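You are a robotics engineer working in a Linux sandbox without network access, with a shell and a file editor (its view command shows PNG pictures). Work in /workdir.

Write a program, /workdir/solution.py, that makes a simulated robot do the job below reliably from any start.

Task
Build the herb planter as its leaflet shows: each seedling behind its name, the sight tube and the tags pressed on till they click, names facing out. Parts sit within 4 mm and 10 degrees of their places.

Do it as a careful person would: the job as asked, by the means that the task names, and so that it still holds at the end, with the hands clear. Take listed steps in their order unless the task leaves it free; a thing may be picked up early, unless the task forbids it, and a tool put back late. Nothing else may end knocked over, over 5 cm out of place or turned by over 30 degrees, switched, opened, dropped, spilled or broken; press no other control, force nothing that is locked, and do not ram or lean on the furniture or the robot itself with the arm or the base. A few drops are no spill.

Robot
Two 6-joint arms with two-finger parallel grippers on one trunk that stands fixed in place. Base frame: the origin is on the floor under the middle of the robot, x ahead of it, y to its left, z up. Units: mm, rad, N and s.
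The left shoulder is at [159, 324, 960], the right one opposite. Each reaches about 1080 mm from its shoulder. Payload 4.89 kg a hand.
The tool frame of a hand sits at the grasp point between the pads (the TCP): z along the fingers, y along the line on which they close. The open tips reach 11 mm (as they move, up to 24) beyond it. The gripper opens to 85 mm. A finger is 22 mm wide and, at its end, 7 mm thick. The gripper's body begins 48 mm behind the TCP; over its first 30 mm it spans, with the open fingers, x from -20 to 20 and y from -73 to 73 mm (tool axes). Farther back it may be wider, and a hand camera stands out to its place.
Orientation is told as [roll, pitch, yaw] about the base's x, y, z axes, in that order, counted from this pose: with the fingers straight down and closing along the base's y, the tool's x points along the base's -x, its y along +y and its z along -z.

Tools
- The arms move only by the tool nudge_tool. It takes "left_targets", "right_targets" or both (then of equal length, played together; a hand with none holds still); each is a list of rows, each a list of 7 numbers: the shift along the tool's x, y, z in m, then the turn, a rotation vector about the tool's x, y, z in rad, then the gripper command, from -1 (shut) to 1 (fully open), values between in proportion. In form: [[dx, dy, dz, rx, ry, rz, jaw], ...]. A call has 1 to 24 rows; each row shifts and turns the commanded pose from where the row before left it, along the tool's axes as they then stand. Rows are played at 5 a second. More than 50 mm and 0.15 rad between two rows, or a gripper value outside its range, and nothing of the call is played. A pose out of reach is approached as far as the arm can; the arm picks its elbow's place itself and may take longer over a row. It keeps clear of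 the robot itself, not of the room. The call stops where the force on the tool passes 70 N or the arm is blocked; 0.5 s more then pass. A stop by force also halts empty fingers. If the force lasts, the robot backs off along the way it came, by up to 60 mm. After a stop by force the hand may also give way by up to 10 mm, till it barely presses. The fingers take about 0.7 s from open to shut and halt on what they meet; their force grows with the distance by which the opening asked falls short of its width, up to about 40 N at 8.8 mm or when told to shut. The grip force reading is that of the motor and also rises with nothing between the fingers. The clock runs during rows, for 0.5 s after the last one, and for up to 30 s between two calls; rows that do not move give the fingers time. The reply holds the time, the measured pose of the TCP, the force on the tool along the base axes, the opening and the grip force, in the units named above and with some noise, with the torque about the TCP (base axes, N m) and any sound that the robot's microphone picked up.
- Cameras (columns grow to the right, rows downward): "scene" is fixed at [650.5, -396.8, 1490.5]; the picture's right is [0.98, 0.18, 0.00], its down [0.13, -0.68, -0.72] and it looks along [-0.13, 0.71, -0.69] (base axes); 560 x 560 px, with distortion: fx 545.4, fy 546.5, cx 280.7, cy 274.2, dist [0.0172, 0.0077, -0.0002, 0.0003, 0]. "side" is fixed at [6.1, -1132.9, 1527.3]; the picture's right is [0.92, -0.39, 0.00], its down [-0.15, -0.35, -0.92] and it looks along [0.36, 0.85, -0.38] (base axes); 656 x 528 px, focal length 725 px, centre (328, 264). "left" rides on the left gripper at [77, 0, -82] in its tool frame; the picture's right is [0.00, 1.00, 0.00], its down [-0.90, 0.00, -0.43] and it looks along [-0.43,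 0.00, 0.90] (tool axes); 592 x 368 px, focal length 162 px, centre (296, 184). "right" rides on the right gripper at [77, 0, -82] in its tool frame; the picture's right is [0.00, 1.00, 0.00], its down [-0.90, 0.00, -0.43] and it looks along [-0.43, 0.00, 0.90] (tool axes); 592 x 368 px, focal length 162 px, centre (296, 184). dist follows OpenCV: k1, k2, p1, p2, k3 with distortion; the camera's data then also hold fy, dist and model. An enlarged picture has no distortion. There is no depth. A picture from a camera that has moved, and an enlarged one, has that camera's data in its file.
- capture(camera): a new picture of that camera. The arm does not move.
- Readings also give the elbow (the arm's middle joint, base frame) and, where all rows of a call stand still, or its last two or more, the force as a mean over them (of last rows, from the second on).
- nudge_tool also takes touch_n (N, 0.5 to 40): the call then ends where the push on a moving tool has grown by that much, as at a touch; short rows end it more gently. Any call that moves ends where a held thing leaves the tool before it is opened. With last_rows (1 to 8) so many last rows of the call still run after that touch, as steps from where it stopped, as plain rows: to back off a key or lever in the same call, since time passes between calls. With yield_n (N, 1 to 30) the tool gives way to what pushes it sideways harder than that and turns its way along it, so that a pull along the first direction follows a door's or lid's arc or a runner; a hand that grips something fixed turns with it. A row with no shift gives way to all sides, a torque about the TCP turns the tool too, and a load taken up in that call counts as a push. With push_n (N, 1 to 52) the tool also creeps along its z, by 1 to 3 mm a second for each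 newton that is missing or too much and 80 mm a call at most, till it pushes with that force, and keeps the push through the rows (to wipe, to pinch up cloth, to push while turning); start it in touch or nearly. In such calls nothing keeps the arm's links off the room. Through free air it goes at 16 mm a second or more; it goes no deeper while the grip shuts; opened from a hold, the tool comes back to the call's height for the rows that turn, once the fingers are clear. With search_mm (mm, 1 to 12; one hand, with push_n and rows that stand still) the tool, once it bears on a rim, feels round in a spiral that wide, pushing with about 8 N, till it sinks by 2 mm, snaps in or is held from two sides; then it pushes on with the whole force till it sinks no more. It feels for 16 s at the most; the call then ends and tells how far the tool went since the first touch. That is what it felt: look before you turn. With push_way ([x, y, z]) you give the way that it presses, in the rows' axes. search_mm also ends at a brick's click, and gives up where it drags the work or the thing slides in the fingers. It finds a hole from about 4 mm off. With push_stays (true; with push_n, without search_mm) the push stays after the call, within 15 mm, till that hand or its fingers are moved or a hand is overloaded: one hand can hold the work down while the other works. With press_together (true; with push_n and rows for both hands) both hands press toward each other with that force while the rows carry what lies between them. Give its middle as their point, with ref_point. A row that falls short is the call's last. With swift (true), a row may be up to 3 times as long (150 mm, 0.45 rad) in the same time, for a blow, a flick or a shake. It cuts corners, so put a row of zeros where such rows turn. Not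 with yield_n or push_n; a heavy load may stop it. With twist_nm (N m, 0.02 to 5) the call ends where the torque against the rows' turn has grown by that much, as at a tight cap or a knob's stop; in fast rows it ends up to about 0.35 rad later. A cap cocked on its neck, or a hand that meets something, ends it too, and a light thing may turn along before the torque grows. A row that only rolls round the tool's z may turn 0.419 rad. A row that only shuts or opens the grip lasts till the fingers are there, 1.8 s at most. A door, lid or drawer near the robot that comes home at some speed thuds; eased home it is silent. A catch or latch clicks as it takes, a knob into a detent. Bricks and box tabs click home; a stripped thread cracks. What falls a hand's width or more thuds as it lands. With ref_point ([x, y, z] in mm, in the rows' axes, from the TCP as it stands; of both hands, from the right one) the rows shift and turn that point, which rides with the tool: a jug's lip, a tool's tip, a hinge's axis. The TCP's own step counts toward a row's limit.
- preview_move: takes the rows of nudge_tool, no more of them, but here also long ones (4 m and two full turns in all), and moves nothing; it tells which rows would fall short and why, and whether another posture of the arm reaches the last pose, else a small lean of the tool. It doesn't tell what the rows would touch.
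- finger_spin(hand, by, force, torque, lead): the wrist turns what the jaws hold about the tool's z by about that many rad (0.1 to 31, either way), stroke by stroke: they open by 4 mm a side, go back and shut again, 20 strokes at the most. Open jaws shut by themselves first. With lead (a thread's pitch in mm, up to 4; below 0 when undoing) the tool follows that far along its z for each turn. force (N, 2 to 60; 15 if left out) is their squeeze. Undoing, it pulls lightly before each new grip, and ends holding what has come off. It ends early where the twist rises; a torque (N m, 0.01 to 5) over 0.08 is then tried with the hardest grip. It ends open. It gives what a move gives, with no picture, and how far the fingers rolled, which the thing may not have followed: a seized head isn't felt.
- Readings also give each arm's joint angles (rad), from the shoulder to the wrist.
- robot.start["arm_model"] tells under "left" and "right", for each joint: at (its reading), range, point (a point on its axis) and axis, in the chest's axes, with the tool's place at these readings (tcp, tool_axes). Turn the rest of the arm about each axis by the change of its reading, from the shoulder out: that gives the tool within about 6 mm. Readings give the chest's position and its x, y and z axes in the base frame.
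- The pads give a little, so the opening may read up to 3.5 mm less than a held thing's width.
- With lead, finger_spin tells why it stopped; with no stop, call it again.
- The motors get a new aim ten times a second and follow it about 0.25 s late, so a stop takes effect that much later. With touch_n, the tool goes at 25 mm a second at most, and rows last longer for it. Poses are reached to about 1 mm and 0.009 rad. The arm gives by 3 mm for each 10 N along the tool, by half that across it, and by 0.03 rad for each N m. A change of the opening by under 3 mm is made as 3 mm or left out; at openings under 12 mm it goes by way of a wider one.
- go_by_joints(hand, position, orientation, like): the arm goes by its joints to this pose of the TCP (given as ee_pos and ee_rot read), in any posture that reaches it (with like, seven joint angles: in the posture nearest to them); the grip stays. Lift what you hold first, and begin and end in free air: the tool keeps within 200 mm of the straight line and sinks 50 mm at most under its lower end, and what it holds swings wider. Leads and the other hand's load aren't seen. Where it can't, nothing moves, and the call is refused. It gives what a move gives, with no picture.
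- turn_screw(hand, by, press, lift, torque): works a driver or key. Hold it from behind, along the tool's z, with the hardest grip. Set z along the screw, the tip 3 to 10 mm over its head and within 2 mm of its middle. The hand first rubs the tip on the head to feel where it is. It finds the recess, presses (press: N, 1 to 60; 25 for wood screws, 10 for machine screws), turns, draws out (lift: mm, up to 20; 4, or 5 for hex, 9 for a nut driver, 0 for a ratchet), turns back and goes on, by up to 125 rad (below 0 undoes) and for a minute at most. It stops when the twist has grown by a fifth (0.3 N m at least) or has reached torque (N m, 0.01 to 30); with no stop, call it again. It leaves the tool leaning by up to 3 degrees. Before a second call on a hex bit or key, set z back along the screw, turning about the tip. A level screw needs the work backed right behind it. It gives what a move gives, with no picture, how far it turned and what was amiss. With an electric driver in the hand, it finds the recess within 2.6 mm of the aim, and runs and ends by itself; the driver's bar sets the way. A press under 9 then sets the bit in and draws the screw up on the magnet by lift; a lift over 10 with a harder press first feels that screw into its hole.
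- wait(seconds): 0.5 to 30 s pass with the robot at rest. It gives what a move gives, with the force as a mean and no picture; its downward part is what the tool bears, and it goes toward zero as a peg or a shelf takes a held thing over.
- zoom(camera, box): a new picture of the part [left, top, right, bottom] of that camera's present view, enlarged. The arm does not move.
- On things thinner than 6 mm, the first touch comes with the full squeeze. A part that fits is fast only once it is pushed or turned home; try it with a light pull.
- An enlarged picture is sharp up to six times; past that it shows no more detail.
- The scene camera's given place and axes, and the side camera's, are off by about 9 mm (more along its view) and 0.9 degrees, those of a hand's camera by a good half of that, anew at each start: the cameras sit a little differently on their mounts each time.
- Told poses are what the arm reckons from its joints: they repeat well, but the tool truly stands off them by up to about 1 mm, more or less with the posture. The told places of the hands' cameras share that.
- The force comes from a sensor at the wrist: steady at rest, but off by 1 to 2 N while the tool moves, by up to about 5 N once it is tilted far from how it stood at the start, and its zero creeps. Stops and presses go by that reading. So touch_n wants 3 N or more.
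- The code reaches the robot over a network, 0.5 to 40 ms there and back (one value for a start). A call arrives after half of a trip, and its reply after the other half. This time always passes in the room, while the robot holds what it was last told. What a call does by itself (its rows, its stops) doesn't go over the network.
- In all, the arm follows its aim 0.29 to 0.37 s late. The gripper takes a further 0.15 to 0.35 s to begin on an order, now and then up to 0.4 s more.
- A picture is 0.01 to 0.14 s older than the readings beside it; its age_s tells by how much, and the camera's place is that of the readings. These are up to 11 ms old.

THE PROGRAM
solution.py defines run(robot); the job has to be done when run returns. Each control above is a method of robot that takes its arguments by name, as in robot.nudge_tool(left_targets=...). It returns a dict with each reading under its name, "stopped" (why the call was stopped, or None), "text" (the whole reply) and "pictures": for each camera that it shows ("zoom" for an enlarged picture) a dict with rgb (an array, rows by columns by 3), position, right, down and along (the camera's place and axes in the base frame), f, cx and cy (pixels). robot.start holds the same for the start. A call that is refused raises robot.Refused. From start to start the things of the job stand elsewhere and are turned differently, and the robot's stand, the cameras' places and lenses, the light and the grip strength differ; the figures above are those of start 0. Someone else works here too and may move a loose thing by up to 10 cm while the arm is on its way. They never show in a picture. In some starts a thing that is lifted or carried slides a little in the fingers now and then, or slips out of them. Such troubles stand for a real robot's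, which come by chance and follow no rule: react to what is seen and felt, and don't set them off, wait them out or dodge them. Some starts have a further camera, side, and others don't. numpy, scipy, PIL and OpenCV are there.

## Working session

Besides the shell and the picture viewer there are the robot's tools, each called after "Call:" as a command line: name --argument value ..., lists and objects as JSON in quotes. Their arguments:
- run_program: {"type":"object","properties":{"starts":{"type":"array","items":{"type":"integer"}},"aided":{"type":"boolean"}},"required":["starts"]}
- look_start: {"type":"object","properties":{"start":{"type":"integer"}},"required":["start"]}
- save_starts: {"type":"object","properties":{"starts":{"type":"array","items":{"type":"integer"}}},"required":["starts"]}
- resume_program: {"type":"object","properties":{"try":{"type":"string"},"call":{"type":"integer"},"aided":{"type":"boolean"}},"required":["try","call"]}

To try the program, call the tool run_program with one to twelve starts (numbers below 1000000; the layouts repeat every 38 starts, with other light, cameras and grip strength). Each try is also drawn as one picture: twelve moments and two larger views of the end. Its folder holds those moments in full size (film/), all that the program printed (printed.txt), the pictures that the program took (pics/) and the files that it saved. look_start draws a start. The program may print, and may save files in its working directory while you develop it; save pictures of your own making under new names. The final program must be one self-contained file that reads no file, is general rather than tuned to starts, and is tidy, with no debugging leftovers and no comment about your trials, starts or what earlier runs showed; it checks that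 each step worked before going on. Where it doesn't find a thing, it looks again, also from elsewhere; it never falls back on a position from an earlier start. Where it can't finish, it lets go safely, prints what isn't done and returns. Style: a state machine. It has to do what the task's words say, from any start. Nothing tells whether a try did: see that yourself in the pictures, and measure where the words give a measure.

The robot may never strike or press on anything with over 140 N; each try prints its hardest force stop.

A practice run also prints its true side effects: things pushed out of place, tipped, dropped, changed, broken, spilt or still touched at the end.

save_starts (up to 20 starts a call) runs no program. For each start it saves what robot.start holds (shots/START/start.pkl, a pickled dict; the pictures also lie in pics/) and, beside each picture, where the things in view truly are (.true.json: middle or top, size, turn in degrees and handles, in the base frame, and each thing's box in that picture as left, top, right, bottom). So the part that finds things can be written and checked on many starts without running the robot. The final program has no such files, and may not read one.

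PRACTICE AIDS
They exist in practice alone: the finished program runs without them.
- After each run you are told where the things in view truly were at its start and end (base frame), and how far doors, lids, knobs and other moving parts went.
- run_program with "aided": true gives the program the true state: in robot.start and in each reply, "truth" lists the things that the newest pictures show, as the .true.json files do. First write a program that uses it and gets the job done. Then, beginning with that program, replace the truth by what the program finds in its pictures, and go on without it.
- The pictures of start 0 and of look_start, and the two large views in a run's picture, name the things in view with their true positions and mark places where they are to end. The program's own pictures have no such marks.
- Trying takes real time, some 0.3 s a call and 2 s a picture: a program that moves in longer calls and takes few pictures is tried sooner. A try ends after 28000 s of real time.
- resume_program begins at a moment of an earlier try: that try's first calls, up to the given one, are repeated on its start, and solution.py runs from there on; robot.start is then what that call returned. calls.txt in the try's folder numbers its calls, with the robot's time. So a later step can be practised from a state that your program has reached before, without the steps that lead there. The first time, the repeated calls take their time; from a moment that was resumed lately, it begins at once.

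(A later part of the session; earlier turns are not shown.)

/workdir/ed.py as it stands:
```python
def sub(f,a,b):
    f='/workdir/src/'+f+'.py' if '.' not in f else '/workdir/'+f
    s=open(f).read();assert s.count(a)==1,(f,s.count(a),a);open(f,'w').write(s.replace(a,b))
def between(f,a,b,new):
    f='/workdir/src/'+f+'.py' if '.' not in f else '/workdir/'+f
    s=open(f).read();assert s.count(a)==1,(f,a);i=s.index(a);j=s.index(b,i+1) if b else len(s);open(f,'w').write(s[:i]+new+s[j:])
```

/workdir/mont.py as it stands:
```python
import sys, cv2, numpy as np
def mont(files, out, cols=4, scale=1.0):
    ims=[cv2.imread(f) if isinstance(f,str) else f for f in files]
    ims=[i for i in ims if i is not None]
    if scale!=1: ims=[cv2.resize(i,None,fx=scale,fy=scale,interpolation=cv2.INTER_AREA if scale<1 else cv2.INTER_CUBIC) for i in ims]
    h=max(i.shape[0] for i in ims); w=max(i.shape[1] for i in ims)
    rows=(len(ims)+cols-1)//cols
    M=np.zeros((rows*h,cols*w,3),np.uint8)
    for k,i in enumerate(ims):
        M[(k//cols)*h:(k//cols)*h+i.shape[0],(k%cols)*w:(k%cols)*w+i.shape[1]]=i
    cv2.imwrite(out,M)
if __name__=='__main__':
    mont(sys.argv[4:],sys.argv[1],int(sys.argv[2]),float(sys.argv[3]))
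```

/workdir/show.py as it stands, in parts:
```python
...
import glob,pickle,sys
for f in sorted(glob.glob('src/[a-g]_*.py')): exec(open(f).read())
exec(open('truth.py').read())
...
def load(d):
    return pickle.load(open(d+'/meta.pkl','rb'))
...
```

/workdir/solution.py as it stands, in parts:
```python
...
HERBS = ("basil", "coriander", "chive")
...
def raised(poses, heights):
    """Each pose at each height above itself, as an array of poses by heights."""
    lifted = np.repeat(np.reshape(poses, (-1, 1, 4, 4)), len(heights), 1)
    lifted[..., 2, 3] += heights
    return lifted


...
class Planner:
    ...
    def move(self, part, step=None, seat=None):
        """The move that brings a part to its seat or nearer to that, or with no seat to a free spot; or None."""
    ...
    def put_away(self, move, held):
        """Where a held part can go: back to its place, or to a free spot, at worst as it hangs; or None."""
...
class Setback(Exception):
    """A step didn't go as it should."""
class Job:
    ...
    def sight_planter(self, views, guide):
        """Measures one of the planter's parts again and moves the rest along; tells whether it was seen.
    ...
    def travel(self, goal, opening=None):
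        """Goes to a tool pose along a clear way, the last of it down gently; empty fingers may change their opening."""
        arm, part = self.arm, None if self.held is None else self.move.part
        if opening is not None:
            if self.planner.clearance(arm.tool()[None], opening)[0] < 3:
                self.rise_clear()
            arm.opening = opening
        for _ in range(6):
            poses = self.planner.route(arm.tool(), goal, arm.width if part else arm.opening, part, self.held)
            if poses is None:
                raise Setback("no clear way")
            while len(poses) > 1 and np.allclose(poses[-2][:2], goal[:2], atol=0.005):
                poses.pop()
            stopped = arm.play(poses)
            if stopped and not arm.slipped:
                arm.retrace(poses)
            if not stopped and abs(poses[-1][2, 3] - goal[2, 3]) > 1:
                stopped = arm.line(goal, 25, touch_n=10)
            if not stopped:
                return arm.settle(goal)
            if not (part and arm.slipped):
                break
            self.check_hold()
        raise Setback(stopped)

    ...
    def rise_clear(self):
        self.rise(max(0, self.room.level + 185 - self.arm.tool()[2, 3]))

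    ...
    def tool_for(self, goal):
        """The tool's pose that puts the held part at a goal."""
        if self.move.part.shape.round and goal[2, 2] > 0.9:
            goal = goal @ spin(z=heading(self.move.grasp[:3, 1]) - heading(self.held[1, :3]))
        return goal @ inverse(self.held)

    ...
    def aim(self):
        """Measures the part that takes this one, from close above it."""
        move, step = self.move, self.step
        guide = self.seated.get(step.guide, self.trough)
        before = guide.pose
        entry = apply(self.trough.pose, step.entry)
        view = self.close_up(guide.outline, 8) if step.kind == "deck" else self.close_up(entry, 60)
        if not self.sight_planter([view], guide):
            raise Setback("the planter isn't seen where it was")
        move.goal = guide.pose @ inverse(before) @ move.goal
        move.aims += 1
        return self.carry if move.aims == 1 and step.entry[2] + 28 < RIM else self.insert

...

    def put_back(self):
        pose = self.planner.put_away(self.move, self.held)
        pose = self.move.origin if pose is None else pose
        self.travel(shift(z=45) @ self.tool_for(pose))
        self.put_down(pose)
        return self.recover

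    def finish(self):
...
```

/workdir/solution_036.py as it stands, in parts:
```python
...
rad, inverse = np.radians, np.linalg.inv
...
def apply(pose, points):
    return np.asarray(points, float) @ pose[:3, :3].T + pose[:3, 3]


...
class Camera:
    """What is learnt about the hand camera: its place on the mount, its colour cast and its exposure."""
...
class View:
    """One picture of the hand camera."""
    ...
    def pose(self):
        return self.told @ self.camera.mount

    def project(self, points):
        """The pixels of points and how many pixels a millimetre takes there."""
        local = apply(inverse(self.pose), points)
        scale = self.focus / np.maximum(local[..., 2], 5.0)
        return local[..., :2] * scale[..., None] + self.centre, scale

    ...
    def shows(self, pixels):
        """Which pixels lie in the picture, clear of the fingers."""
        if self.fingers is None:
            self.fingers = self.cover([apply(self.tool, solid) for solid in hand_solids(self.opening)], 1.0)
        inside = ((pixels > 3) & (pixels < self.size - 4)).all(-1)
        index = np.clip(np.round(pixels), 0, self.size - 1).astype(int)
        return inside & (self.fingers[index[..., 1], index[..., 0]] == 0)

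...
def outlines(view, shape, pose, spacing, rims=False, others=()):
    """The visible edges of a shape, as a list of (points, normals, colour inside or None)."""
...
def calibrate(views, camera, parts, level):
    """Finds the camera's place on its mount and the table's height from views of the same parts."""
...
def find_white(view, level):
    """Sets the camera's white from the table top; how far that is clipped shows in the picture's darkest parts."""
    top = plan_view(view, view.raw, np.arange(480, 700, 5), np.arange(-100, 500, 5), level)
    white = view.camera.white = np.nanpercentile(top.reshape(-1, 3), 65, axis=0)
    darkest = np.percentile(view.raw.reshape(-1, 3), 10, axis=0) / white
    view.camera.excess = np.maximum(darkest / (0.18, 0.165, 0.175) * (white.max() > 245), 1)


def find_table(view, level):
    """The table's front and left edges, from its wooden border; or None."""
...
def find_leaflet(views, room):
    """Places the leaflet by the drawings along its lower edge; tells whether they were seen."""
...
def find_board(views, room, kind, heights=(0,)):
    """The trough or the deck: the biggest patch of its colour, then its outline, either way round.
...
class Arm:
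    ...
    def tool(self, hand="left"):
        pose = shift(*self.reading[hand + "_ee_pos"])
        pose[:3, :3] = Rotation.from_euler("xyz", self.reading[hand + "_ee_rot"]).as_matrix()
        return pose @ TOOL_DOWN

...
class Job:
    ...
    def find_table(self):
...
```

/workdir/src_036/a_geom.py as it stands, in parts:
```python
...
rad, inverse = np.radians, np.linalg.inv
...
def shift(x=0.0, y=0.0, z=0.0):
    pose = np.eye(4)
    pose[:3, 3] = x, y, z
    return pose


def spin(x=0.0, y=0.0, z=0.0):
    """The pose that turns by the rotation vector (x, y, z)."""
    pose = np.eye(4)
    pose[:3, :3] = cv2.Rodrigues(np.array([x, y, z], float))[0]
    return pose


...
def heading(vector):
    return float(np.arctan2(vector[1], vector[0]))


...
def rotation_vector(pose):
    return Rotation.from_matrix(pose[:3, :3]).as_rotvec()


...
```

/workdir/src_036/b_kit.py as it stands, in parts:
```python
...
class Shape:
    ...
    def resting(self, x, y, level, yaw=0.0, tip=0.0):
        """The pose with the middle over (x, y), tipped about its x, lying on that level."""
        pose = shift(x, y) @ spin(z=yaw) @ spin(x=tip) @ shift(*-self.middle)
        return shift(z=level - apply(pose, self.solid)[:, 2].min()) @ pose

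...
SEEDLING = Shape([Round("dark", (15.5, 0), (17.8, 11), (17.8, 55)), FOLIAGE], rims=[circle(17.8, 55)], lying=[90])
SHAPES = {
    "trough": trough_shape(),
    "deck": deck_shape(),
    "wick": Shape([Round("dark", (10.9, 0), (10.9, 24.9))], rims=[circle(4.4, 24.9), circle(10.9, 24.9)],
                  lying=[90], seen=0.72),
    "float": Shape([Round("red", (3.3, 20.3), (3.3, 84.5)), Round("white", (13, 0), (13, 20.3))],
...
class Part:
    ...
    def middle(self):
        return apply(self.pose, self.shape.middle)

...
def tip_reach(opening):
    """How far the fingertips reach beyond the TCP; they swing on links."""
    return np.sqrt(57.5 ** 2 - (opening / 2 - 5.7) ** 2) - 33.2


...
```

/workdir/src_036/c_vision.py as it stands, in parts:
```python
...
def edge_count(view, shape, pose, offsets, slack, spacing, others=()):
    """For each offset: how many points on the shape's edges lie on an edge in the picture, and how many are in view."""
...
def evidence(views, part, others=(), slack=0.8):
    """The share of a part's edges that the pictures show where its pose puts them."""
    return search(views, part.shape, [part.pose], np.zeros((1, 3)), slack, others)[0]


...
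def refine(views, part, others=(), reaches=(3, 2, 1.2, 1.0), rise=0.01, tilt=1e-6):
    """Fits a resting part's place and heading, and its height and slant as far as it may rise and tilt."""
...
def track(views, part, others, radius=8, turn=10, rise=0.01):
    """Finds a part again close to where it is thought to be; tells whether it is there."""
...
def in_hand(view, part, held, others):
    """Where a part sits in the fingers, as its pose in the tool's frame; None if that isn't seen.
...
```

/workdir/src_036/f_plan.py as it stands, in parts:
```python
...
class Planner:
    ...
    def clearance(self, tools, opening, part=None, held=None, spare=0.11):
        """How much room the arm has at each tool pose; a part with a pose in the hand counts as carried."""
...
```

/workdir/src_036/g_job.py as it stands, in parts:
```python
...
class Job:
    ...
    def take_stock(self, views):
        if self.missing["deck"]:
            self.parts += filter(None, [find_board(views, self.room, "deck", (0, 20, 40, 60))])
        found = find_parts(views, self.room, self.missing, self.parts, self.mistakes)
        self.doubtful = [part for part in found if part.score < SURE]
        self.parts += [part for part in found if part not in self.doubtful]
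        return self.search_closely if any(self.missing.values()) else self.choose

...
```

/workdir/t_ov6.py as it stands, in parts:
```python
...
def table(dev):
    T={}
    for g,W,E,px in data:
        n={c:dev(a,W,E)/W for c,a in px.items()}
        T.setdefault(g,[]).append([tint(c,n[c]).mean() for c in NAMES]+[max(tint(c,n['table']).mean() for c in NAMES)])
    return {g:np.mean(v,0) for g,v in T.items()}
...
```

```bash
cd /workdir
cat > off.py <<'E'
# offline views of a final-build run: cam, room, pics = survey_of('036_start128')
import glob,json,sys,os
for f in sorted(glob.glob('src/[a-g]_*.py')): exec(open(f).read())
from mont import mont
def pics_of(run):
    fs=[f for f in glob.glob('runs/%s/pics/*.json'%run) if 'true' not in f and ('zoom' in f or 'left' in f) and not os.path.basename(f).startswith('000')]
    return sorted(fs,key=lambda f:int(os.path.basename(f).split('_')[0]))
def view_at(f,cam,width=85):
    p=json.load(open(f));p['rgb']=cv2.imread(f[:-5]+'.png')[...,::-1];return View(p,cam,width)
def survey_of(run):
    fs=pics_of(run);cam=Camera();v0=view_at(fs[0],cam);find_white(v0,740);room=find_table(v0,740)
    views=[view_at(f,cam) for f in fs[1:9]];around=[view_at(f,cam) for f in fs[9:14]]
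    trough,deck=(find_board(views,room,k) for k in('trough','deck'))
    level,share=calibrate(around+views,cam,[trough,deck],room.level)
    room=find_table(v0,level);find_leaflet([v0,*views],room);room.leaflet_home=room.leaflet
    return cam,room,trough,deck,views,{int(os.path.basename(f).split('_')[0]):f for f in fs}
def draw(view,parts,text='',sp=1.5):
    im=np.ascontiguousarray(np.clip(view.rgb,0,255)[...,::-1].astype(np.uint8))
    for p in parts:
        if apply(inverse(view.pose),p.middle)[2]<20: continue
        for pts,n,c in outlines(view,p.shape,p.pose,sp,True,[q for q in parts if q is not p]):
            px=view.project(apply(p.pose,pts))[0]
            for u in px[view.shows(px)]: im[int(round(u[1])),int(round(u[0]))]=(255,0,255)
    cv2.putText(im,text,(4,16),0,.55,(255,255,0),1)
    return im
E
cat > t_128.py <<'E'
exec(open('off.py').read())
import pickle,time
cam,room,trough,deck,views,F=survey_of('036_start128')
print(cam.mount[:3,3],room.level,room.front,room.left,trough.pose[:3,3])
pickle.dump((cam.mount,cam.white,room.front,room.left,room.level,room.leaflet),open('v/128.pkl','wb'))
for n in (560,567,574,576,742,749):
    v=view_at(F[n],cam,35);print(n,v.tool[:3,3].round(1),v.tool[:3,2].round(2))
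E
python3 t_128.py; P=runs/036_start136; grep -n -E " 4[2-4][0-9]\.| 5[12][0-9]\.| 60[0-9]\." $P/calls.txt | grep zoom; ls $P/pics/*.png | sed 's/.*\///' | sort -n | sed -n '40,100p' | tr '\n' ' '
```

```text
[-0.06902465  1.42034282 -2.55069386] 740.6518393647079 393.0 582.0 [686.20495556 249.6323208  740.65180846]
560 [582.7 -50.3 813.4] [-0.  0. -1.]
567 [581.9 -50.  839.9] [ 0.  0. -1.]
574 [680.7 342.7 920.3] [-0.  0. -1.]
576 [680.7 342.7 920.2] [ 0.  0. -1.]
742 [653.   59.6 772.6] [-0. -0. -1.]
749 [653.2  59.2 800.1] [-0. -0. -1.]
303:303 423.6 s zoom
310:310 433.7 s zoom
313:313 439.4 s zoom
369:369 521.7 s zoom
372:372 527.9 s zoom
428:428 606.6 s zoom
235_zoom.png 237_zoom.png 247_zoom.png 255_zoom.png 258_zoom.png 265_zoom.png 273_zoom.png 275_zoom.png 281_zoom.png 283_zoom.png 293_zoom.png 299_zoom.png 303_zoom.png 310_zoom.png 317_zoom.png 320_zoom.png 326_zoom.png 328_zoom.png 337_zoom.png 345_zoom.png 348_zoom.png 356_zoom.png 362_zoom.png 368_zoom.png 374_zoom.png 381_zoom.png 387_zoom.png 393_zoom.png 399_zoom.png 407_zoom.png 410_zoom.png 417_zoom.png 424_zoom.png 430_zoom.png 436_zoom.png 442_zoom.png 448_zoom.png 455_zoom.png 461_zoom.png 469_zoom.png 476_zoom.png 482_zoom.png 488_zoom.png 495_zoom.png 501_zoom.png 507_zoom.png 513_zoom.png 519_zoom.png 527_zoom.png 530_zoom.png 537_zoom.png 543_zoom.png 545_zoom.png 558_zoom.png 565_zoom.png 568_zoom.png 576_zoom.png 582_zoom.png 584_zoom.png 599_zoom.png 602_zoom.png 
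```

```bash
cd /workdir && cat > zc.py <<'E'
# python3 zc.py RUN_start call call ... : the pictures taken at these calls (final-build runs)
import sys,glob,os
from mont import mont
def pic(run,call):
    calls=[int(l.split()[0]) for l in open('runs/%s/calls.txt'%run) if l.split()[-1] in('zoom','capture')]
    fs=sorted([f for f in glob.glob('runs/%s/pics/*.png'%run) if not os.path.basename(f).startswith('000')],key=lambda f:int(os.path.basename(f).split('_')[0]))
    assert len(fs)==len(calls),(len(fs),len(calls))
    return fs[calls.index(call)]
if __name__=='__main__':
    fs=[]
    for a in sys.argv[1:]:
        if '_' in a: run=a.replace('_','_start')
        else: fs.append(pic(run,int(a)))
    print(fs);mont(fs,'v/a.png',3,.9)
E
grep -E " (99[0-9]|98[0-9])\." runs/036_start126/calls.txt | grep zoom;  grep -E " (84[0-7])\." runs/036_start134/calls.txt | grep zoom; grep -E " (40[0-5]|39[5-9])\." runs/036_start130/calls.txt | grep zoom; python3 zc.py 036_136 310 313 369 372 428
```

```text
742 987.2 s zoom
744 988.5 s zoom
751 996.4 s zoom
753 997.7 s zoom
640 842.8 s zoom
643 847.5 s zoom
295 398.5 s zoom
298 404.6 s zoom
['runs/036_start136/pics/345_zoom.png', 'runs/036_start136/pics/348_zoom.png', 'runs/036_start136/pics/407_zoom.png', 'runs/036_start136/pics/410_zoom.png', 'runs/036_start136/pics/469_zoom.png']
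```

```bash
cd /workdir && python3 zc.py 036_136 310 313 369 372 428 036_126 744 753 036_134 640 643 036_130 295 298
```

```text
['runs/036_start136/pics/345_zoom.png', 'runs/036_start136/pics/348_zoom.png', 'runs/036_start136/pics/407_zoom.png', 'runs/036_start136/pics/410_zoom.png', 'runs/036_start136/pics/469_zoom.png', 'runs/036_start126/pics/795_zoom.png', 'runs/036_start126/pics/805_zoom.png', 'runs/036_start134/pics/688_zoom.png', 'runs/036_start134/pics/692_zoom.png', 'runs/036_start130/pics/329_zoom.png', 'runs/036_start130/pics/333_zoom.png']
```

View /workdir/v/a.png

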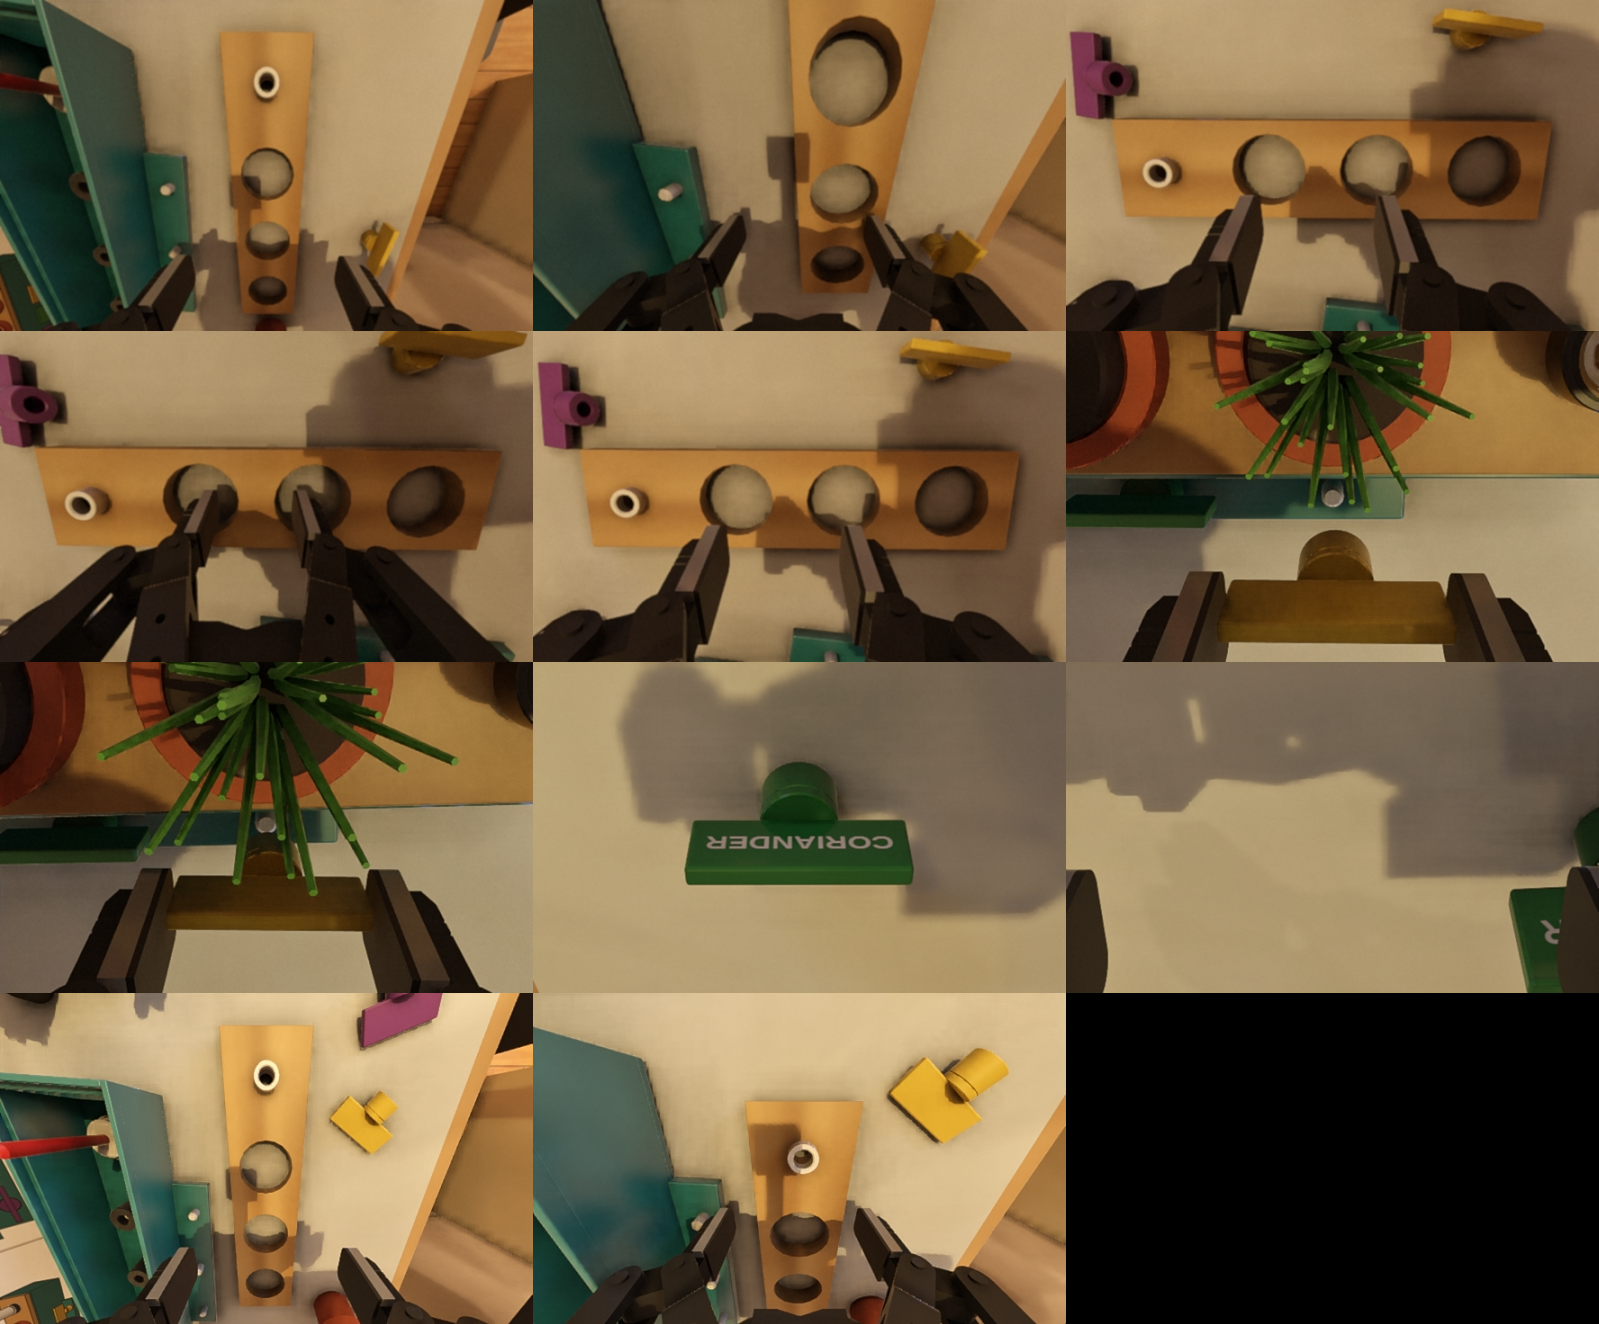

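```bash
cd /workdir && cat > t_128.py <<'E'
exec(open('off.py').read())
import pickle,time
cam,room,trough,deck,views,F=survey_of('036_start128')
v=view_at(F[560],cam,57);basil=Part('basil',shift(582,-49.5,room.level));print(track([v],basil,[]),basil.pose[:3,3])
v=view_at(F[567],cam,35);tool=v.tool.copy();tool[2,3]=810.4
held=inverse(tool)@basil.pose;held[1,3]=0
ims=[]
for n in (567,574,576):
    v=view_at(F[n],cam,35);t=time.time();h=in_hand(v,basil,held,[])
    print(n,basil.score,h is None or (h[:3,3]-held[:3,3]).round(1),h is held,h is None or np.degrees(rotation_vector(h@inverse(held))).round(1),time.time()-t)
    if h is not None: held=h
    ims.append(draw(v,[Part('basil',v.tool@held)]))
    for d in range(0,60,4): print(d,round(float(evidence([v],Part('basil',shift(z=-d)@v.tool@held))),2),end='; ')
    print()
cam,room,trough,deck,views,F=survey_of('036_start136')
for n,w in ((345,84),(407,45),(410,45),(469,45)):
    v=view_at(F[n],cam,w)
    d=deck if n==345 else find_board([view_at(F[k],cam) for k in F if 350<k<400],room,'deck') if n==407 else d
    ok=track([v],d,[]);print(n,ok,d.score,d.middle.round(1));ims.append(draw(v,[d]))
mont(ims,'v/a.png',3,.9)
E
python3 t_128.py
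```

```text
True [582.36090773 -49.89185428 740.65183964]
567 0.8609208265940348 [-0.4 -0.1 -0.2] False [ 0.  -0.4  0. ] 0.19170379638671875
0 0.86; 4 0.5; 8 0.37; 12 0.36; 16 0.34; 20 0.33; 24 0.3; 28 0.24; 32 0.22; 36 0.2; 40 0.16; 44 0.23; 48 0.35; 52 0.08; 56 0.09; 
574 0.5339609239159561 [0. 0. 0.] True [ 0. -0.  0.] 0.37007856369018555
0 0.42; 4 0.29; 8 0.33; 12 0.25; 16 0.22; 20 0.27; 24 0.29; 28 0.39; 32 0.31; 36 0.28; 40 0.42; 44 0.28; 48 0.3; 52 0.31; 56 0.24; 
576 0.43540614988745713 [0. 0. 0.] True [ 0. -0.  0.] 0.3633921146392822
0 0.38; 4 0.31; 8 0.34; 12 0.24; 16 0.25; 20 0.26; 24 0.26; 28 0.36; 32 0.29; 36 0.33; 40 0.36; 44 0.25; 48 0.28; 52 0.25; 56 0.21; 
345 True 0.69539990234375 [558.4 398.  746.7]
407 True 0.8358222972081361 [532.1 348.1 746.7]
410 True 0.8157050311565399 [532.1 348.1 746.7]
469 True 0.8620867276324906 [532.  348.1 746.7]
```

View /workdir/v/a.png

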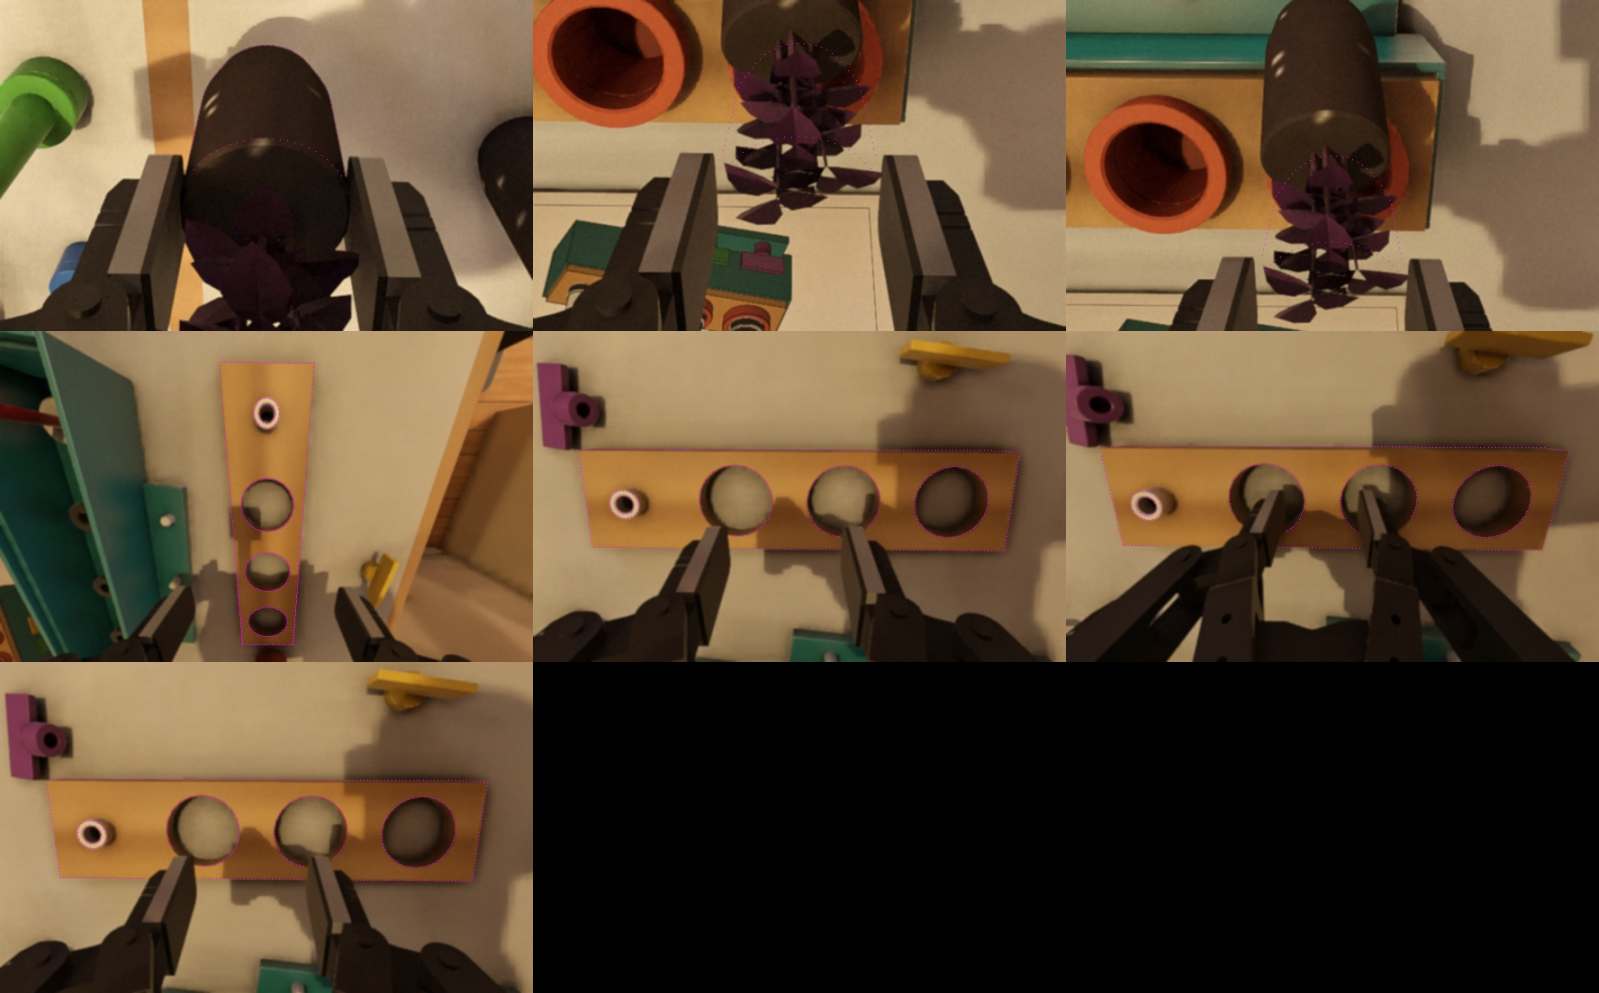

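```bash
cd /workdir && sed -n '1,400p' src/d_survey.py | sed -n '90,260p'; cat > t_136.py <<'E'
exec(open('off.py').read())
cam,room,trough,deck,views,F=survey_of('036_start136')
for n in (345,348,407,410,469,527,530): print(n,view_at(F[n],cam).tool[:3,3].round(1))
for lo,hi in ((350,400),(412,462),(470,520)):
    vs=[view_at(F[k],cam) for k in F if lo<k<hi]
    d=find_board(vs,room,'deck',(0,20,40,60));print(len(vs),d.middle.round(1),d.score,np.degrees(heading(d.pose[:3,0])))
E
python3 t_136.py
```

```text
    return Room(xs[row] - 15, ys[column] + 14, level)


def find_leaflet(views, room):
    """Places the leaflet by the drawings along its lower edge; tells whether they were seen."""
    poses = [room.leaflet @ spin(z=rad(a)) @ SHEET_SLOPE for a in range(-6, 7, 2)]
    score, pose = search(views, SHAPES["leaflet"], poses, grid(90, 5), 4.0)
    sheet = Part("leaflet", pose)
    refine(views, sheet, (), (6, 4, 2.5, 1.6))
    if score > 0.45:
        room.leaflet = sheet.pose @ inverse(SHEET_SLOPE)
    return score > 0.45


def seeds(views, room, colour, height, size):
    """Places on the table where a patch of a colour, at least size mm thick, is seen."""
    places = []
    for view in views:
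        scale = view.focus / (view.pose[2, 3] - room.level)
        mask = (view.tint(colour) > 0.5).astype(np.uint8)
        depth = cv2.distanceTransform(mask, cv2.DIST_L2, 3)
        window = int(12 * scale) * 2 + 1
        tops = (depth >= ndimage.maximum_filter(depth, window)) & (depth > size * scale / 2)
        pixels = np.argwhere(tops)[:, ::-1].astype(float)
        pixels = pixels[view.shows(pixels)]
        points = view.ground(pixels, room.level + height)
        places += list(points[room.holds(points, -10)])
    kept = []
    for place in places:
        if all(np.linalg.norm(place - other) > 12 for other in kept):
            kept.append(place)
    return kept


def find_board(views, room, kind, heights=(0,)):
    """The trough or the deck: the biggest patch of its colour, then its outline, either way round.

    With more heights than one it may lie on other things, and aslant."""
    shape, free = SHAPES[kind], {"rise": 20, "tilt": 0.2} if len(heights) > 1 else {}
    xs, ys = room.front + np.arange(18, 400, 3.0), room.left - np.arange(18, 690, 3.0)
    level = room.level + np.mean(heights) + shape.middle[2]
    layers = np.nan_to_num([plan_view(view, view.tint(shape.colour), xs, ys, level) for view in views])
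    mask = ndimage.binary_closing(layers.max(0) > 0.8, iterations=2)
    mask = ndimage.binary_opening(ndimage.binary_fill_holes(mask), iterations=4)
    labels, count = ndimage.label(mask)
    if not count:
        return None
    cells = np.argwhere(labels == 1 + np.bincount(labels.ravel())[1:].argmax())
    points = np.c_[xs[cells[:, 0]], ys[cells[:, 1]]]
    x, y = points.mean(0)
    yaw = heading(np.linalg.svd(points - (x, y), full_matrices=False)[2][0])
    ways = []
    for half, height in itertools.product((0, np.pi), heights):
        poses = [shape.resting(x, y, room.level + height, yaw + half + rad(a)) for a in (-6, -3, 0, 3, 6)]
        score, pose = search(views, shape, poses, grid(32, 4), 5.0)
        way = Part(kind, pose)
        refine(views, way, (), (14, 9) * bool(free) + (6, 4, 2.5, 1.3, 1.0), **free)
        way.score = evidence(views, way, (), 5.0) + evidence(views, way)
        if score > 0.25 and way.score > 0.7:
            ways.append(way)
    return max(ways, key=lambda way: way.score, default=None)


def attitudes(shape, place, level, lying):
    """The poses that a part may rest in at a place: standing, or on its side."""
    if not lying:
        return [shape.resting(*place[:2], level, yaw) for yaw in ([0] if shape.round else full_turn(12) / 2)]
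    return [shape.resting(*place[:2], level, yaw, tip) for yaw in full_turn(18) for tip in shape.lying]


def locate(views, room, kind, place, lying, others):
    """The best fitting part of a kind near a place; its score tells how well its colour and its edges show."""
    shape, radius = SHAPES[kind], 30 if family(kind) in ("seedling", "float", "pot") else 21
    near = [view for view in views if room.in_sight(view, np.array([*place[:2], room.level + 15]))]
    if not near:
        return None
    score, pose = search(near, shape, attitudes(shape, place, room.level, lying), grid(radius, 3), 2.5)
    if score < 0.25:
        return None
    part = Part(kind, pose)
    turns = (0,) if shape.round and not lying else (-8, -4, 0, 4, 8)
    poses = [turn_about(part, pose, 0, 0, 0, rad(a)) for a in turns]
    score, part.pose = search(near, shape, poses, grid(3, 1), 1.6)
    if score < 0.3:
        return None
    refine(near, part, others)
    part.score = (score + evidence(near, part, others)) / 2
    return part


def foliage(views, part):
    """How much purple leaf, green, and broad green leaf a seedling shows, as shares of its crown's outline."""
    shares = []
    for view in views:
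        crown = apply(part.pose, np.vstack([circle(13, 72), circle(15, 98)]))
        if view.shows(view.project(crown)[0]).mean() > 0.9:
            zone = view.cover([crown]) > 0
            green = (view.tint("green") > 0.5).astype(np.uint8)
            lit = green & (view.rgb[..., 1] > 0.5 * view.camera.white[1])
            shares.append([view.tint("purple")[zone].mean(), green[zone].mean(), lit[zone].mean()])
    return np.median(shares, 0) if shares else np.zeros(3)


SEEDS = {"wick": (13, 10), "tube": (20, 4), "float": (50, 3), "pot": (35, 8), "seedling": (28, 12), "tag": (12, 3)}
SURE = 0.66     # a part found with a lower score needs a closer look


def repeats(part, mistakes):
    return part.score < SURE and any(np.linalg.norm(part.middle - other.middle) < 12 for other in mistakes)


def find_parts(views, room, wanted, fixed, mistakes):
    """Looks for the wanted numbers of parts of each kind, off the fixed parts and unlike earlier mistakes."""
    def candidates(kind, lying):
        height, size = SEEDS[family(kind)]
        places = seeds(views, room, SHAPES[kind].colour, min(height, 15) if lying else height, size)
        places = [p for p in places if all(other.distance(p[None])[0] > 0 for other in fixed)]
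        if lying:
            places = [p for p in places if all(other.score < SURE or other.distance(p[None])[0] > 3 for other in taken)]
        parts = filter(None, (locate(views, room, kind, place, lying, fixed) for place in places))
        return [part for part in parts
                if part.score > 0.41 and room.holds(part.middle)[0] and not repeats(part, mistakes)]

    def choose(pool):
        chosen, left = [], dict(counts)
        for part in sorted(pool, key=lambda p: -p.score):
            core = apply(part.pose, part.shape.solid * (0.6, 0.6, 1))
            apart = all(other.distance(core).min() > 0 and np.linalg.norm(other.middle - part.middle) > 20
                        for other in chosen + list(fixed))
            if left[part.kind] and apart:
                chosen.append(part)
                left[part.kind] -= 1
        return chosen

    herbs = [herb for herb in HERBS if wanted.get(herb)]
    counts = {kind: count for kind, count in wanted.items() if count and kind not in HERBS and kind != "deck"}
    if herbs:
        counts[herbs[0]] = len(herbs)
    pool = [part for kind in counts for part in candidates(kind, False)]
    taken = choose(pool)
    for kind, count in counts.items():
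        if sum(part.kind == kind and part.score > 0.75 for part in taken) < count or kind in TAGS + ("tube",):
            pool += candidates(kind, True)
    taken = choose(pool)
    for part in taken:
        refine(views, part, taken + list(fixed))
    name_seedlings(views, [part for part in taken if part.kind in HERBS], herbs)
    return taken


def colour_clouds(views, room, colour, radius, place, others):
    """Clouds of points near a place, round each of which the pictures show a ball of a colour, off the known parts."""
    steps, heights = np.arange(-92, 93, 4.0), np.arange(3, 130, 4.0)
    cells = np.stack(np.meshgrid(place[0] + steps, place[1] + steps, room.level + heights, indexing="ij"), -1)
    known = [apply(part.pose, piece.vertices)
             for part in others for piece in part.shape.pieces if piece.colour == colour]
    votes = np.zeros(cells.shape[:3])
    for view in views:
        patches = ndimage.binary_fill_holes((view.tint(colour) > 0.4) & (view.cover(known, 1.0) == 0))
        pixels, scale = view.project(cells)
        depth = sample(cv2.distanceTransform(patches.astype(np.uint8), cv2.DIST_L2, 3), pixels) / scale
        votes += view.shows(pixels) * np.minimum(depth / radius, 1)
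    inside = votes > 0.5 * len(views) - 0.4
    if not inside.any():
        return []
    inside[inside] = np.min([part.gap(cells[inside], True) for part in others], 0) > 0
    labels, count = ndimage.label(inside)
    clouds = [labels == 1 + index for index in np.argsort(-ndimage.maximum(votes, labels, np.arange(count) + 1))[:5]]
    return [cells[cloud][np.argsort(-votes[cloud])[:300]] for cloud in clouds]


345 [558.7 397.9 839.2]
348 [558.4 397.4 767.8]
407 [537.6 343.3 842.6]
410 [539.  342.4 769.9]
469 [537.7 343.  842. ]
527 [532.1 347.8 839.2]
530 [531.3 348.6 768.5]
8 [532.7 348.6 747.1] 1.846593407363952 -90.2647959121924
8 [532.1 348.1 745.6] 1.7267214371214703 -90.26330199909553
8 [532.2 348.  746.6] 1.832468268527544 -90.3072189901391
```

```bash
cd /workdir && cat > t_136.py <<'E'
exec(open('off.py').read())
cam,room,trough,deck,views,F=survey_of('036_start136')
for n in (345,348,407,410,469,527,530): print(n,view_at(F[n],cam).tool[:3,3].round(1),view_at(F[n],cam).tool[:3,2].round(3))
print(room.level,room.front,room.left)
for lo,hi in ((350,400),(412,462),(470,520)):
    vs=[view_at(F[k],cam) for k in F if lo<k<hi]
    d=find_board(vs,room,'deck',(0,20,40,60));print(len(vs),d.middle.round(1),d.score,np.degrees(heading(d.pose[:3,0])),d.pose[:3,2].round(3))
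    d=find_board(vs,room,'deck');print(len(vs),d.middle.round(1),d.score,np.degrees(heading(d.pose[:3,0])),d.pose[:3,2].round(3))
E
python3 t_136.py
```

```text
345 [558.7 397.9 839.2] [-0.006 -0.    -1.   ]
348 [558.4 397.4 767.8] [ 0.003  0.    -1.   ]
407 [537.6 343.3 842.6] [-0.234 -0.004 -0.972]
410 [539.  342.4 769.9] [-0.228 -0.009 -0.974]
469 [537.7 343.  842. ] [-0.235 -0.008 -0.972]
527 [532.1 347.8 839.2] [ 0.005 -0.005 -1.   ]
530 [531.3 348.6 768.5] [-0.001 -0.002 -1.   ]
740.0010351787064 391.0 732.0
8 [532.7 348.6 747.1] 1.846593407363952 -90.2647959121924 [0.232 0.006 0.973]
8 [532.1 348.2 746.7] 1.8063064156127395 -90.24323230883289 [0. 0. 1.]
8 [532.1 348.1 745.6] 1.7267214371214703 -90.26330199909553 [ 0.064 -0.005  0.998]
8 [532.3 348.3 746.7] 1.7841881224677532 -90.26772658463459 [-0. -0.  1.]
8 [532.2 348.  746.6] 1.832468268527544 -90.3072189901391 [-0.002  0.003  1.   ]
8 [532.2 347.9 746.7] 1.8293072693157293 -90.33481651659775 [-0.  0.  1.]
```

```bash
cd /workdir && cat > t_128.py <<'E'
exec(open('off.py').read())
import pickle,time
cam,room,trough,deck,views,F=survey_of('036_start128')
v=view_at(F[560],cam,57);basil=Part('basil',shift(582,-49.5,room.level));track([v],basil,[])
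v=view_at(F[567],cam,35);tool=v.tool.copy();tool[2,3]=810.4
held=inverse(tool)@basil.pose;held[1,3]=0
v=view_at(F[576],cam,35);tool=v.tool;pivot=tool@shift(z=tip_reach(35)-8)
offs=np.array([(x,0,-z) for x in np.arange(-40,40,1.) for z in np.arange(-10,70,1.)]);res=[]
for a in range(-60,61,3):
    pose=pivot@spin(y=rad(a))@inverse(pivot)@tool@held
    t,s=edge_count(v,basil.shape,pose,offs,.8,1.5)
    m=t/np.maximum(s,60);k=m.argmax();res.append((m[k],a,offs[k],shift(*offs[k])@pose))
res.sort(key=lambda r:-r[0]);ims=[]
for r in res[:3]:
    print(r[:3],apply(inverse(r[3]),pivot[:3,3]).round(1));ims.append(draw(v,[Part('basil',r[3])]))
mont(ims,'v/a.png',3,.9)
E
python3 t_128.py; sed -n '519,533p' runs/036_start128/calls.txt
```

```text
(np.float64(0.6096036116282145), -9, array([5., 0., 7.])) [-6.4  0.  48.5]
(np.float64(0.5805906454722086), -12, array([ 7.,  0., -0.])) [-7.2  0.1 56.1]
(np.float64(0.5784021105085101), 39, array([-29.,   0., -18.])) [10.8 -0.5 86.9]
519 742.6 s nudge_tool
520 743.6 s wait
521 743.6 s zoom
522 747.6 s nudge_tool
523 748.6 s nudge_tool
524 749.9 s nudge_tool
525 751.0 s nudge_tool
526 752.1 s nudge_tool
527 753.1 s wait
528 753.1 s zoom
529 754.6 s wait
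530 754.6 s zoom
531 758.2 s nudge_tool
532 761.8 s nudge_tool
533 762.9 s nudge_tool
```

View /workdir/v/a.png

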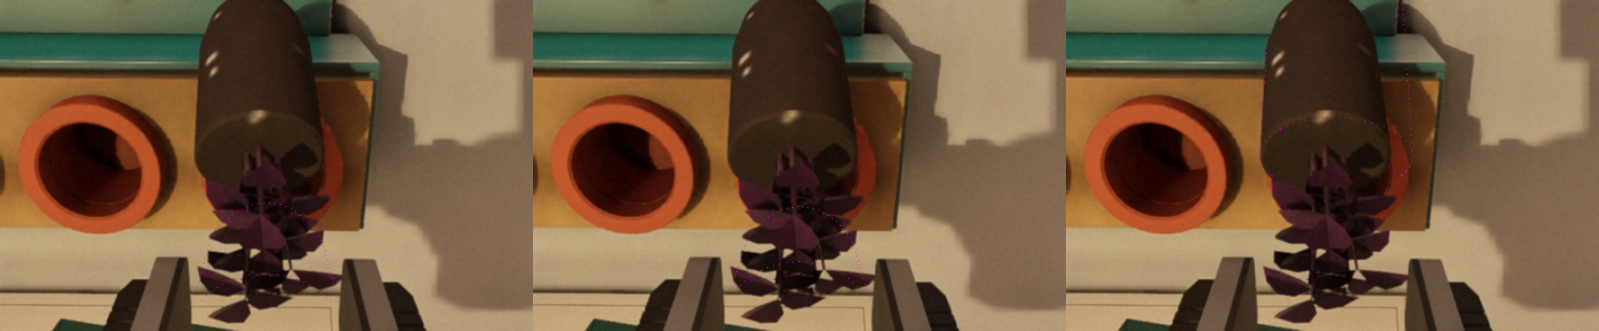

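```bash
cd /workdir && python3 - <<'E'
from ed import *
sub('d_survey','''def find_board(views, room, kind, heights=(0,)):
    """The trough or the deck: the biggest patch of its colour, then its outline, either way round.

    With more heights than one it may lie on other things, and aslant."""
    shape, free = SHAPES[kind], {"rise": 20, "tilt": 0.2} if len(heights) > 1 else {}
''','''def find_board(views, room, kind, heights=(0,)):
    """The trough or the deck: the biggest patch of its colour, then its outline, either way round.

    At heights over the table it lies on other things, maybe aslant; such a pose has to fit clearly better."""
    shape = SHAPES[kind]
''')
sub('d_survey','''        way = Part(kind, pose)
        refine(views, way, (), (14, 9) * bool(free) + (6, 4, 2.5, 1.3, 1.0), **free)
        way.score = evidence(views, way, (), 5.0) + evidence(views, way)
''','''        way, free = Part(kind, pose), {"rise": 20, "tilt": 0.2} if height else {}
        refine(views, way, (), (14, 9) * bool(free) + (6, 4, 2.5, 1.3, 1.0), **free)
        way.score = evidence(views, way, (), 5.0) + evidence(views, way) - 0.12 * bool(free)
''')
sub('g_job','''"deck", (0, 20, 40, 60))''','''"deck", (0, 5, 20, 40, 60))''')
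E
sed -i 's/(0,20,40,60)/(0,5,20,40,60)/' t_136.py; python3 t_136.py | tail -6
cat > t_128b.py <<'E'
exec(open('off.py').read())
import pickle,time
cam,room,trough,deck,views,F=survey_of('036_start128')
vs=[view_at(F[739],cam,57),view_at(F[742],cam,57)]
chive=Part('chive',shift(718,74,room.level));trough.pose=shift(684,250,room.level)@spin(z=rad(-89))
best=None
for yaw in range(0,360,10):
    p=Part('coriander',SEEDLING.resting(653,60,room.level,rad(yaw),rad(90)));track(vs,p,[],10,6)
    if best is None or p.score>best.score: best=p
cor=best;print(cor.score,cor.middle,cor.pose[:3,2])
tool=view_at(F[749],cam).tool;g=view_at(F[742],cam).tool.copy();g[2,3]-=3;held=inverse(g)@cor.pose
parts=[trough,chive,cor];pl=Planner(room,parts)
pickle.dump((room.front,room.left,room.level,room.leaflet,[(p.kind,p.pose) for p in parts],tool,held),open('v/128b.pkl','wb'))
for dz in range(-30,130,10): print(dz,pl.clearance((shift(z=dz)@tool)[None],35,cor,held).round(1),pl.clearance((shift(z=dz)@tool)[None],35,cor).round(1))
E
python3 t_128b.py
```

```text
8 [532.1 348.2 746.7] 1.8060146204203693 -90.24124747699608 [0. 0. 1.]
8 [532.1 348.2 746.7] 1.8063064156127395 -90.24323230883289 [0. 0. 1.]
8 [532.3 348.3 746.7] 1.7841419753825782 -90.26936479463403 [-0. -0.  1.]
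8 [532.3 348.3 746.7] 1.7841881224677532 -90.26772658463459 [-0. -0.  1.]
8 [532.2 347.9 746.7] 1.8293156669697792 -90.33450837978572 [-0.  0.  1.]
8 [532.2 347.9 746.7] 1.8293072693157293 -90.33481651659775 [-0.  0.  1.]
0.9458255404352925 [646.416787    52.29136961 758.45186856] [6.94937949e-01 7.19069709e-01 1.75685450e-12]
-30 [-5.] [8.5]
-20 [-2.6] [15.4]
-10 [-2.6] [15.4]
0 [-2.6] [15.4]
10 [-3.3] [15.4]
20 [-6.5] [15.4]
30 [-6.5] [17.4]
40 [-6.5] [22.9]
50 [-3.7] [24.2]
60 [-2.6] [24.2]
70 [3.4] [24.6]
80 [9.6] [25.]
90 [17.3] [25.]
100 [25.] [25.]
110 [25.] [25.]
120 [25.] [25.]
```

```bash
cd /workdir && python3 - <<'E'
from ed import *
sub('g_job','''            arm.opening = opening
        for _ in range(6):
            poses = self.planner.route(arm.tool(), goal, arm.width if part else arm.opening, part, self.held)
            if poses is None:
''','''            arm.opening = opening

        def route():
            return self.planner.route(arm.tool(), goal, arm.width if part else arm.opening, part, self.held)

        for _ in range(6):
            poses = route()
            if poses is None and part:      # a load that is hemmed in is drawn straight up
                self.rise_clear()
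                poses = route()
            if poses is None:
''')
sub('g_job','''        """Measures the part that takes this one, from close above it."""''','''        """Measures the part that takes this one, from above it; a second, closer look may be blocked."""''')
sub('g_job','''        if not self.sight_planter([view], guide):
            raise Setback("the planter isn't seen where it was")''','''        if not self.sight_planter([view], guide) and (move.misses or not move.aims):
            raise Setback("the planter isn't seen where it was")''')
sub('g_job','''    def put_back(self):
        pose = self.planner.put_away(self.move, self.held)
        pose = self.move.origin if pose is None else pose
        self.travel(shift(z=45) @ self.tool_for(pose))
''','''    def put_back(self):
        """Returns the held part to the table. A seedling goes high, as it may have slid and hang by its leaves."""
        part, pose = self.move.part, self.planner.put_away(self.move, self.held)
        pose = self.move.origin if pose is None else pose
        hovers = raised(self.tool_for(pose), (160, 45) if part.kind in HERBS else (45, 160))[0]
        self.travel(hovers[np.argmax(self.planner.clearance(hovers, self.arm.width, part, self.held) > 0)])
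''')
E
python3 build.py g; awk 'length>120' solution.py; cat drops.py; cat quick.py; cat sd.sh; cat build.py
```

```text
DROPS=None
def _travel(s,goal,opening=None):
    global DROPS
    if DROPS is None:
        rng=np.random.default_rng(int(abs(SPY.start['pictures']['scene']['position'][0]*1000))+SEED)
        DROPS={int(k):(1.0 if rng.random()<.4 else rng.uniform(.55,.95)) for k in rng.choice(15,5,replace=False)}
    k=STEPS.index(s.step) if s.todo else -1
    if s.held is not None and s.now=='carry' and s.move.final and k in DROPS:
        f=DROPS.pop(k);arm=s.arm
        poses=s.planner.route(arm.tool(),goal,arm.width,s.move.part,s.held)
        n=len(poses) if f==1 else max(2,int(f*len(poses)))
        was=arm.opening
        arm.play(poses[:n-2]);arm.opening=min(85,s.move.width+10);arm.play(poses[n-2:n]+[poses[n-1]]*4)
        at=apply(inverse(s.trough.pose),apply(arm.tool()@s.held,s.move.part.shape.middle))
        P('** DROP',s.move.part.kind,'%.2f'%f,at.round());arm.grip(0)
        s.check_hold()
    return Job.travel(s,goal,opening)
DevJob.travel=_travel
SEED=0
MOST_SETBACKS=3
# drop summary: sd.sh 021 [n] [start]
for d in runs/$1_start$3*; do echo "== $d $(grep -ac 'is in place' $d/log.txt)"; grep -a '^\*\*\|fallen\|  sweep\|Error\|examine.*True\|ROUGH' $d/log.txt | grep -av 'None cpu\|is in place\|14 of 14 \[\]' | sed 's/setback in //; s/\*\* //' | cut -c1-120 | head -${2:-14}; done
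import sys,glob
files=sorted(glob.glob('src/[a-%s]_*.py'%sys.argv[1]))+sys.argv[2:]
open('solution.py','w').write('\n\n'.join(open(f).read().strip('\n')+'\n' for f in files))
compile(open('solution.py').read(),'solution.py','exec')
```

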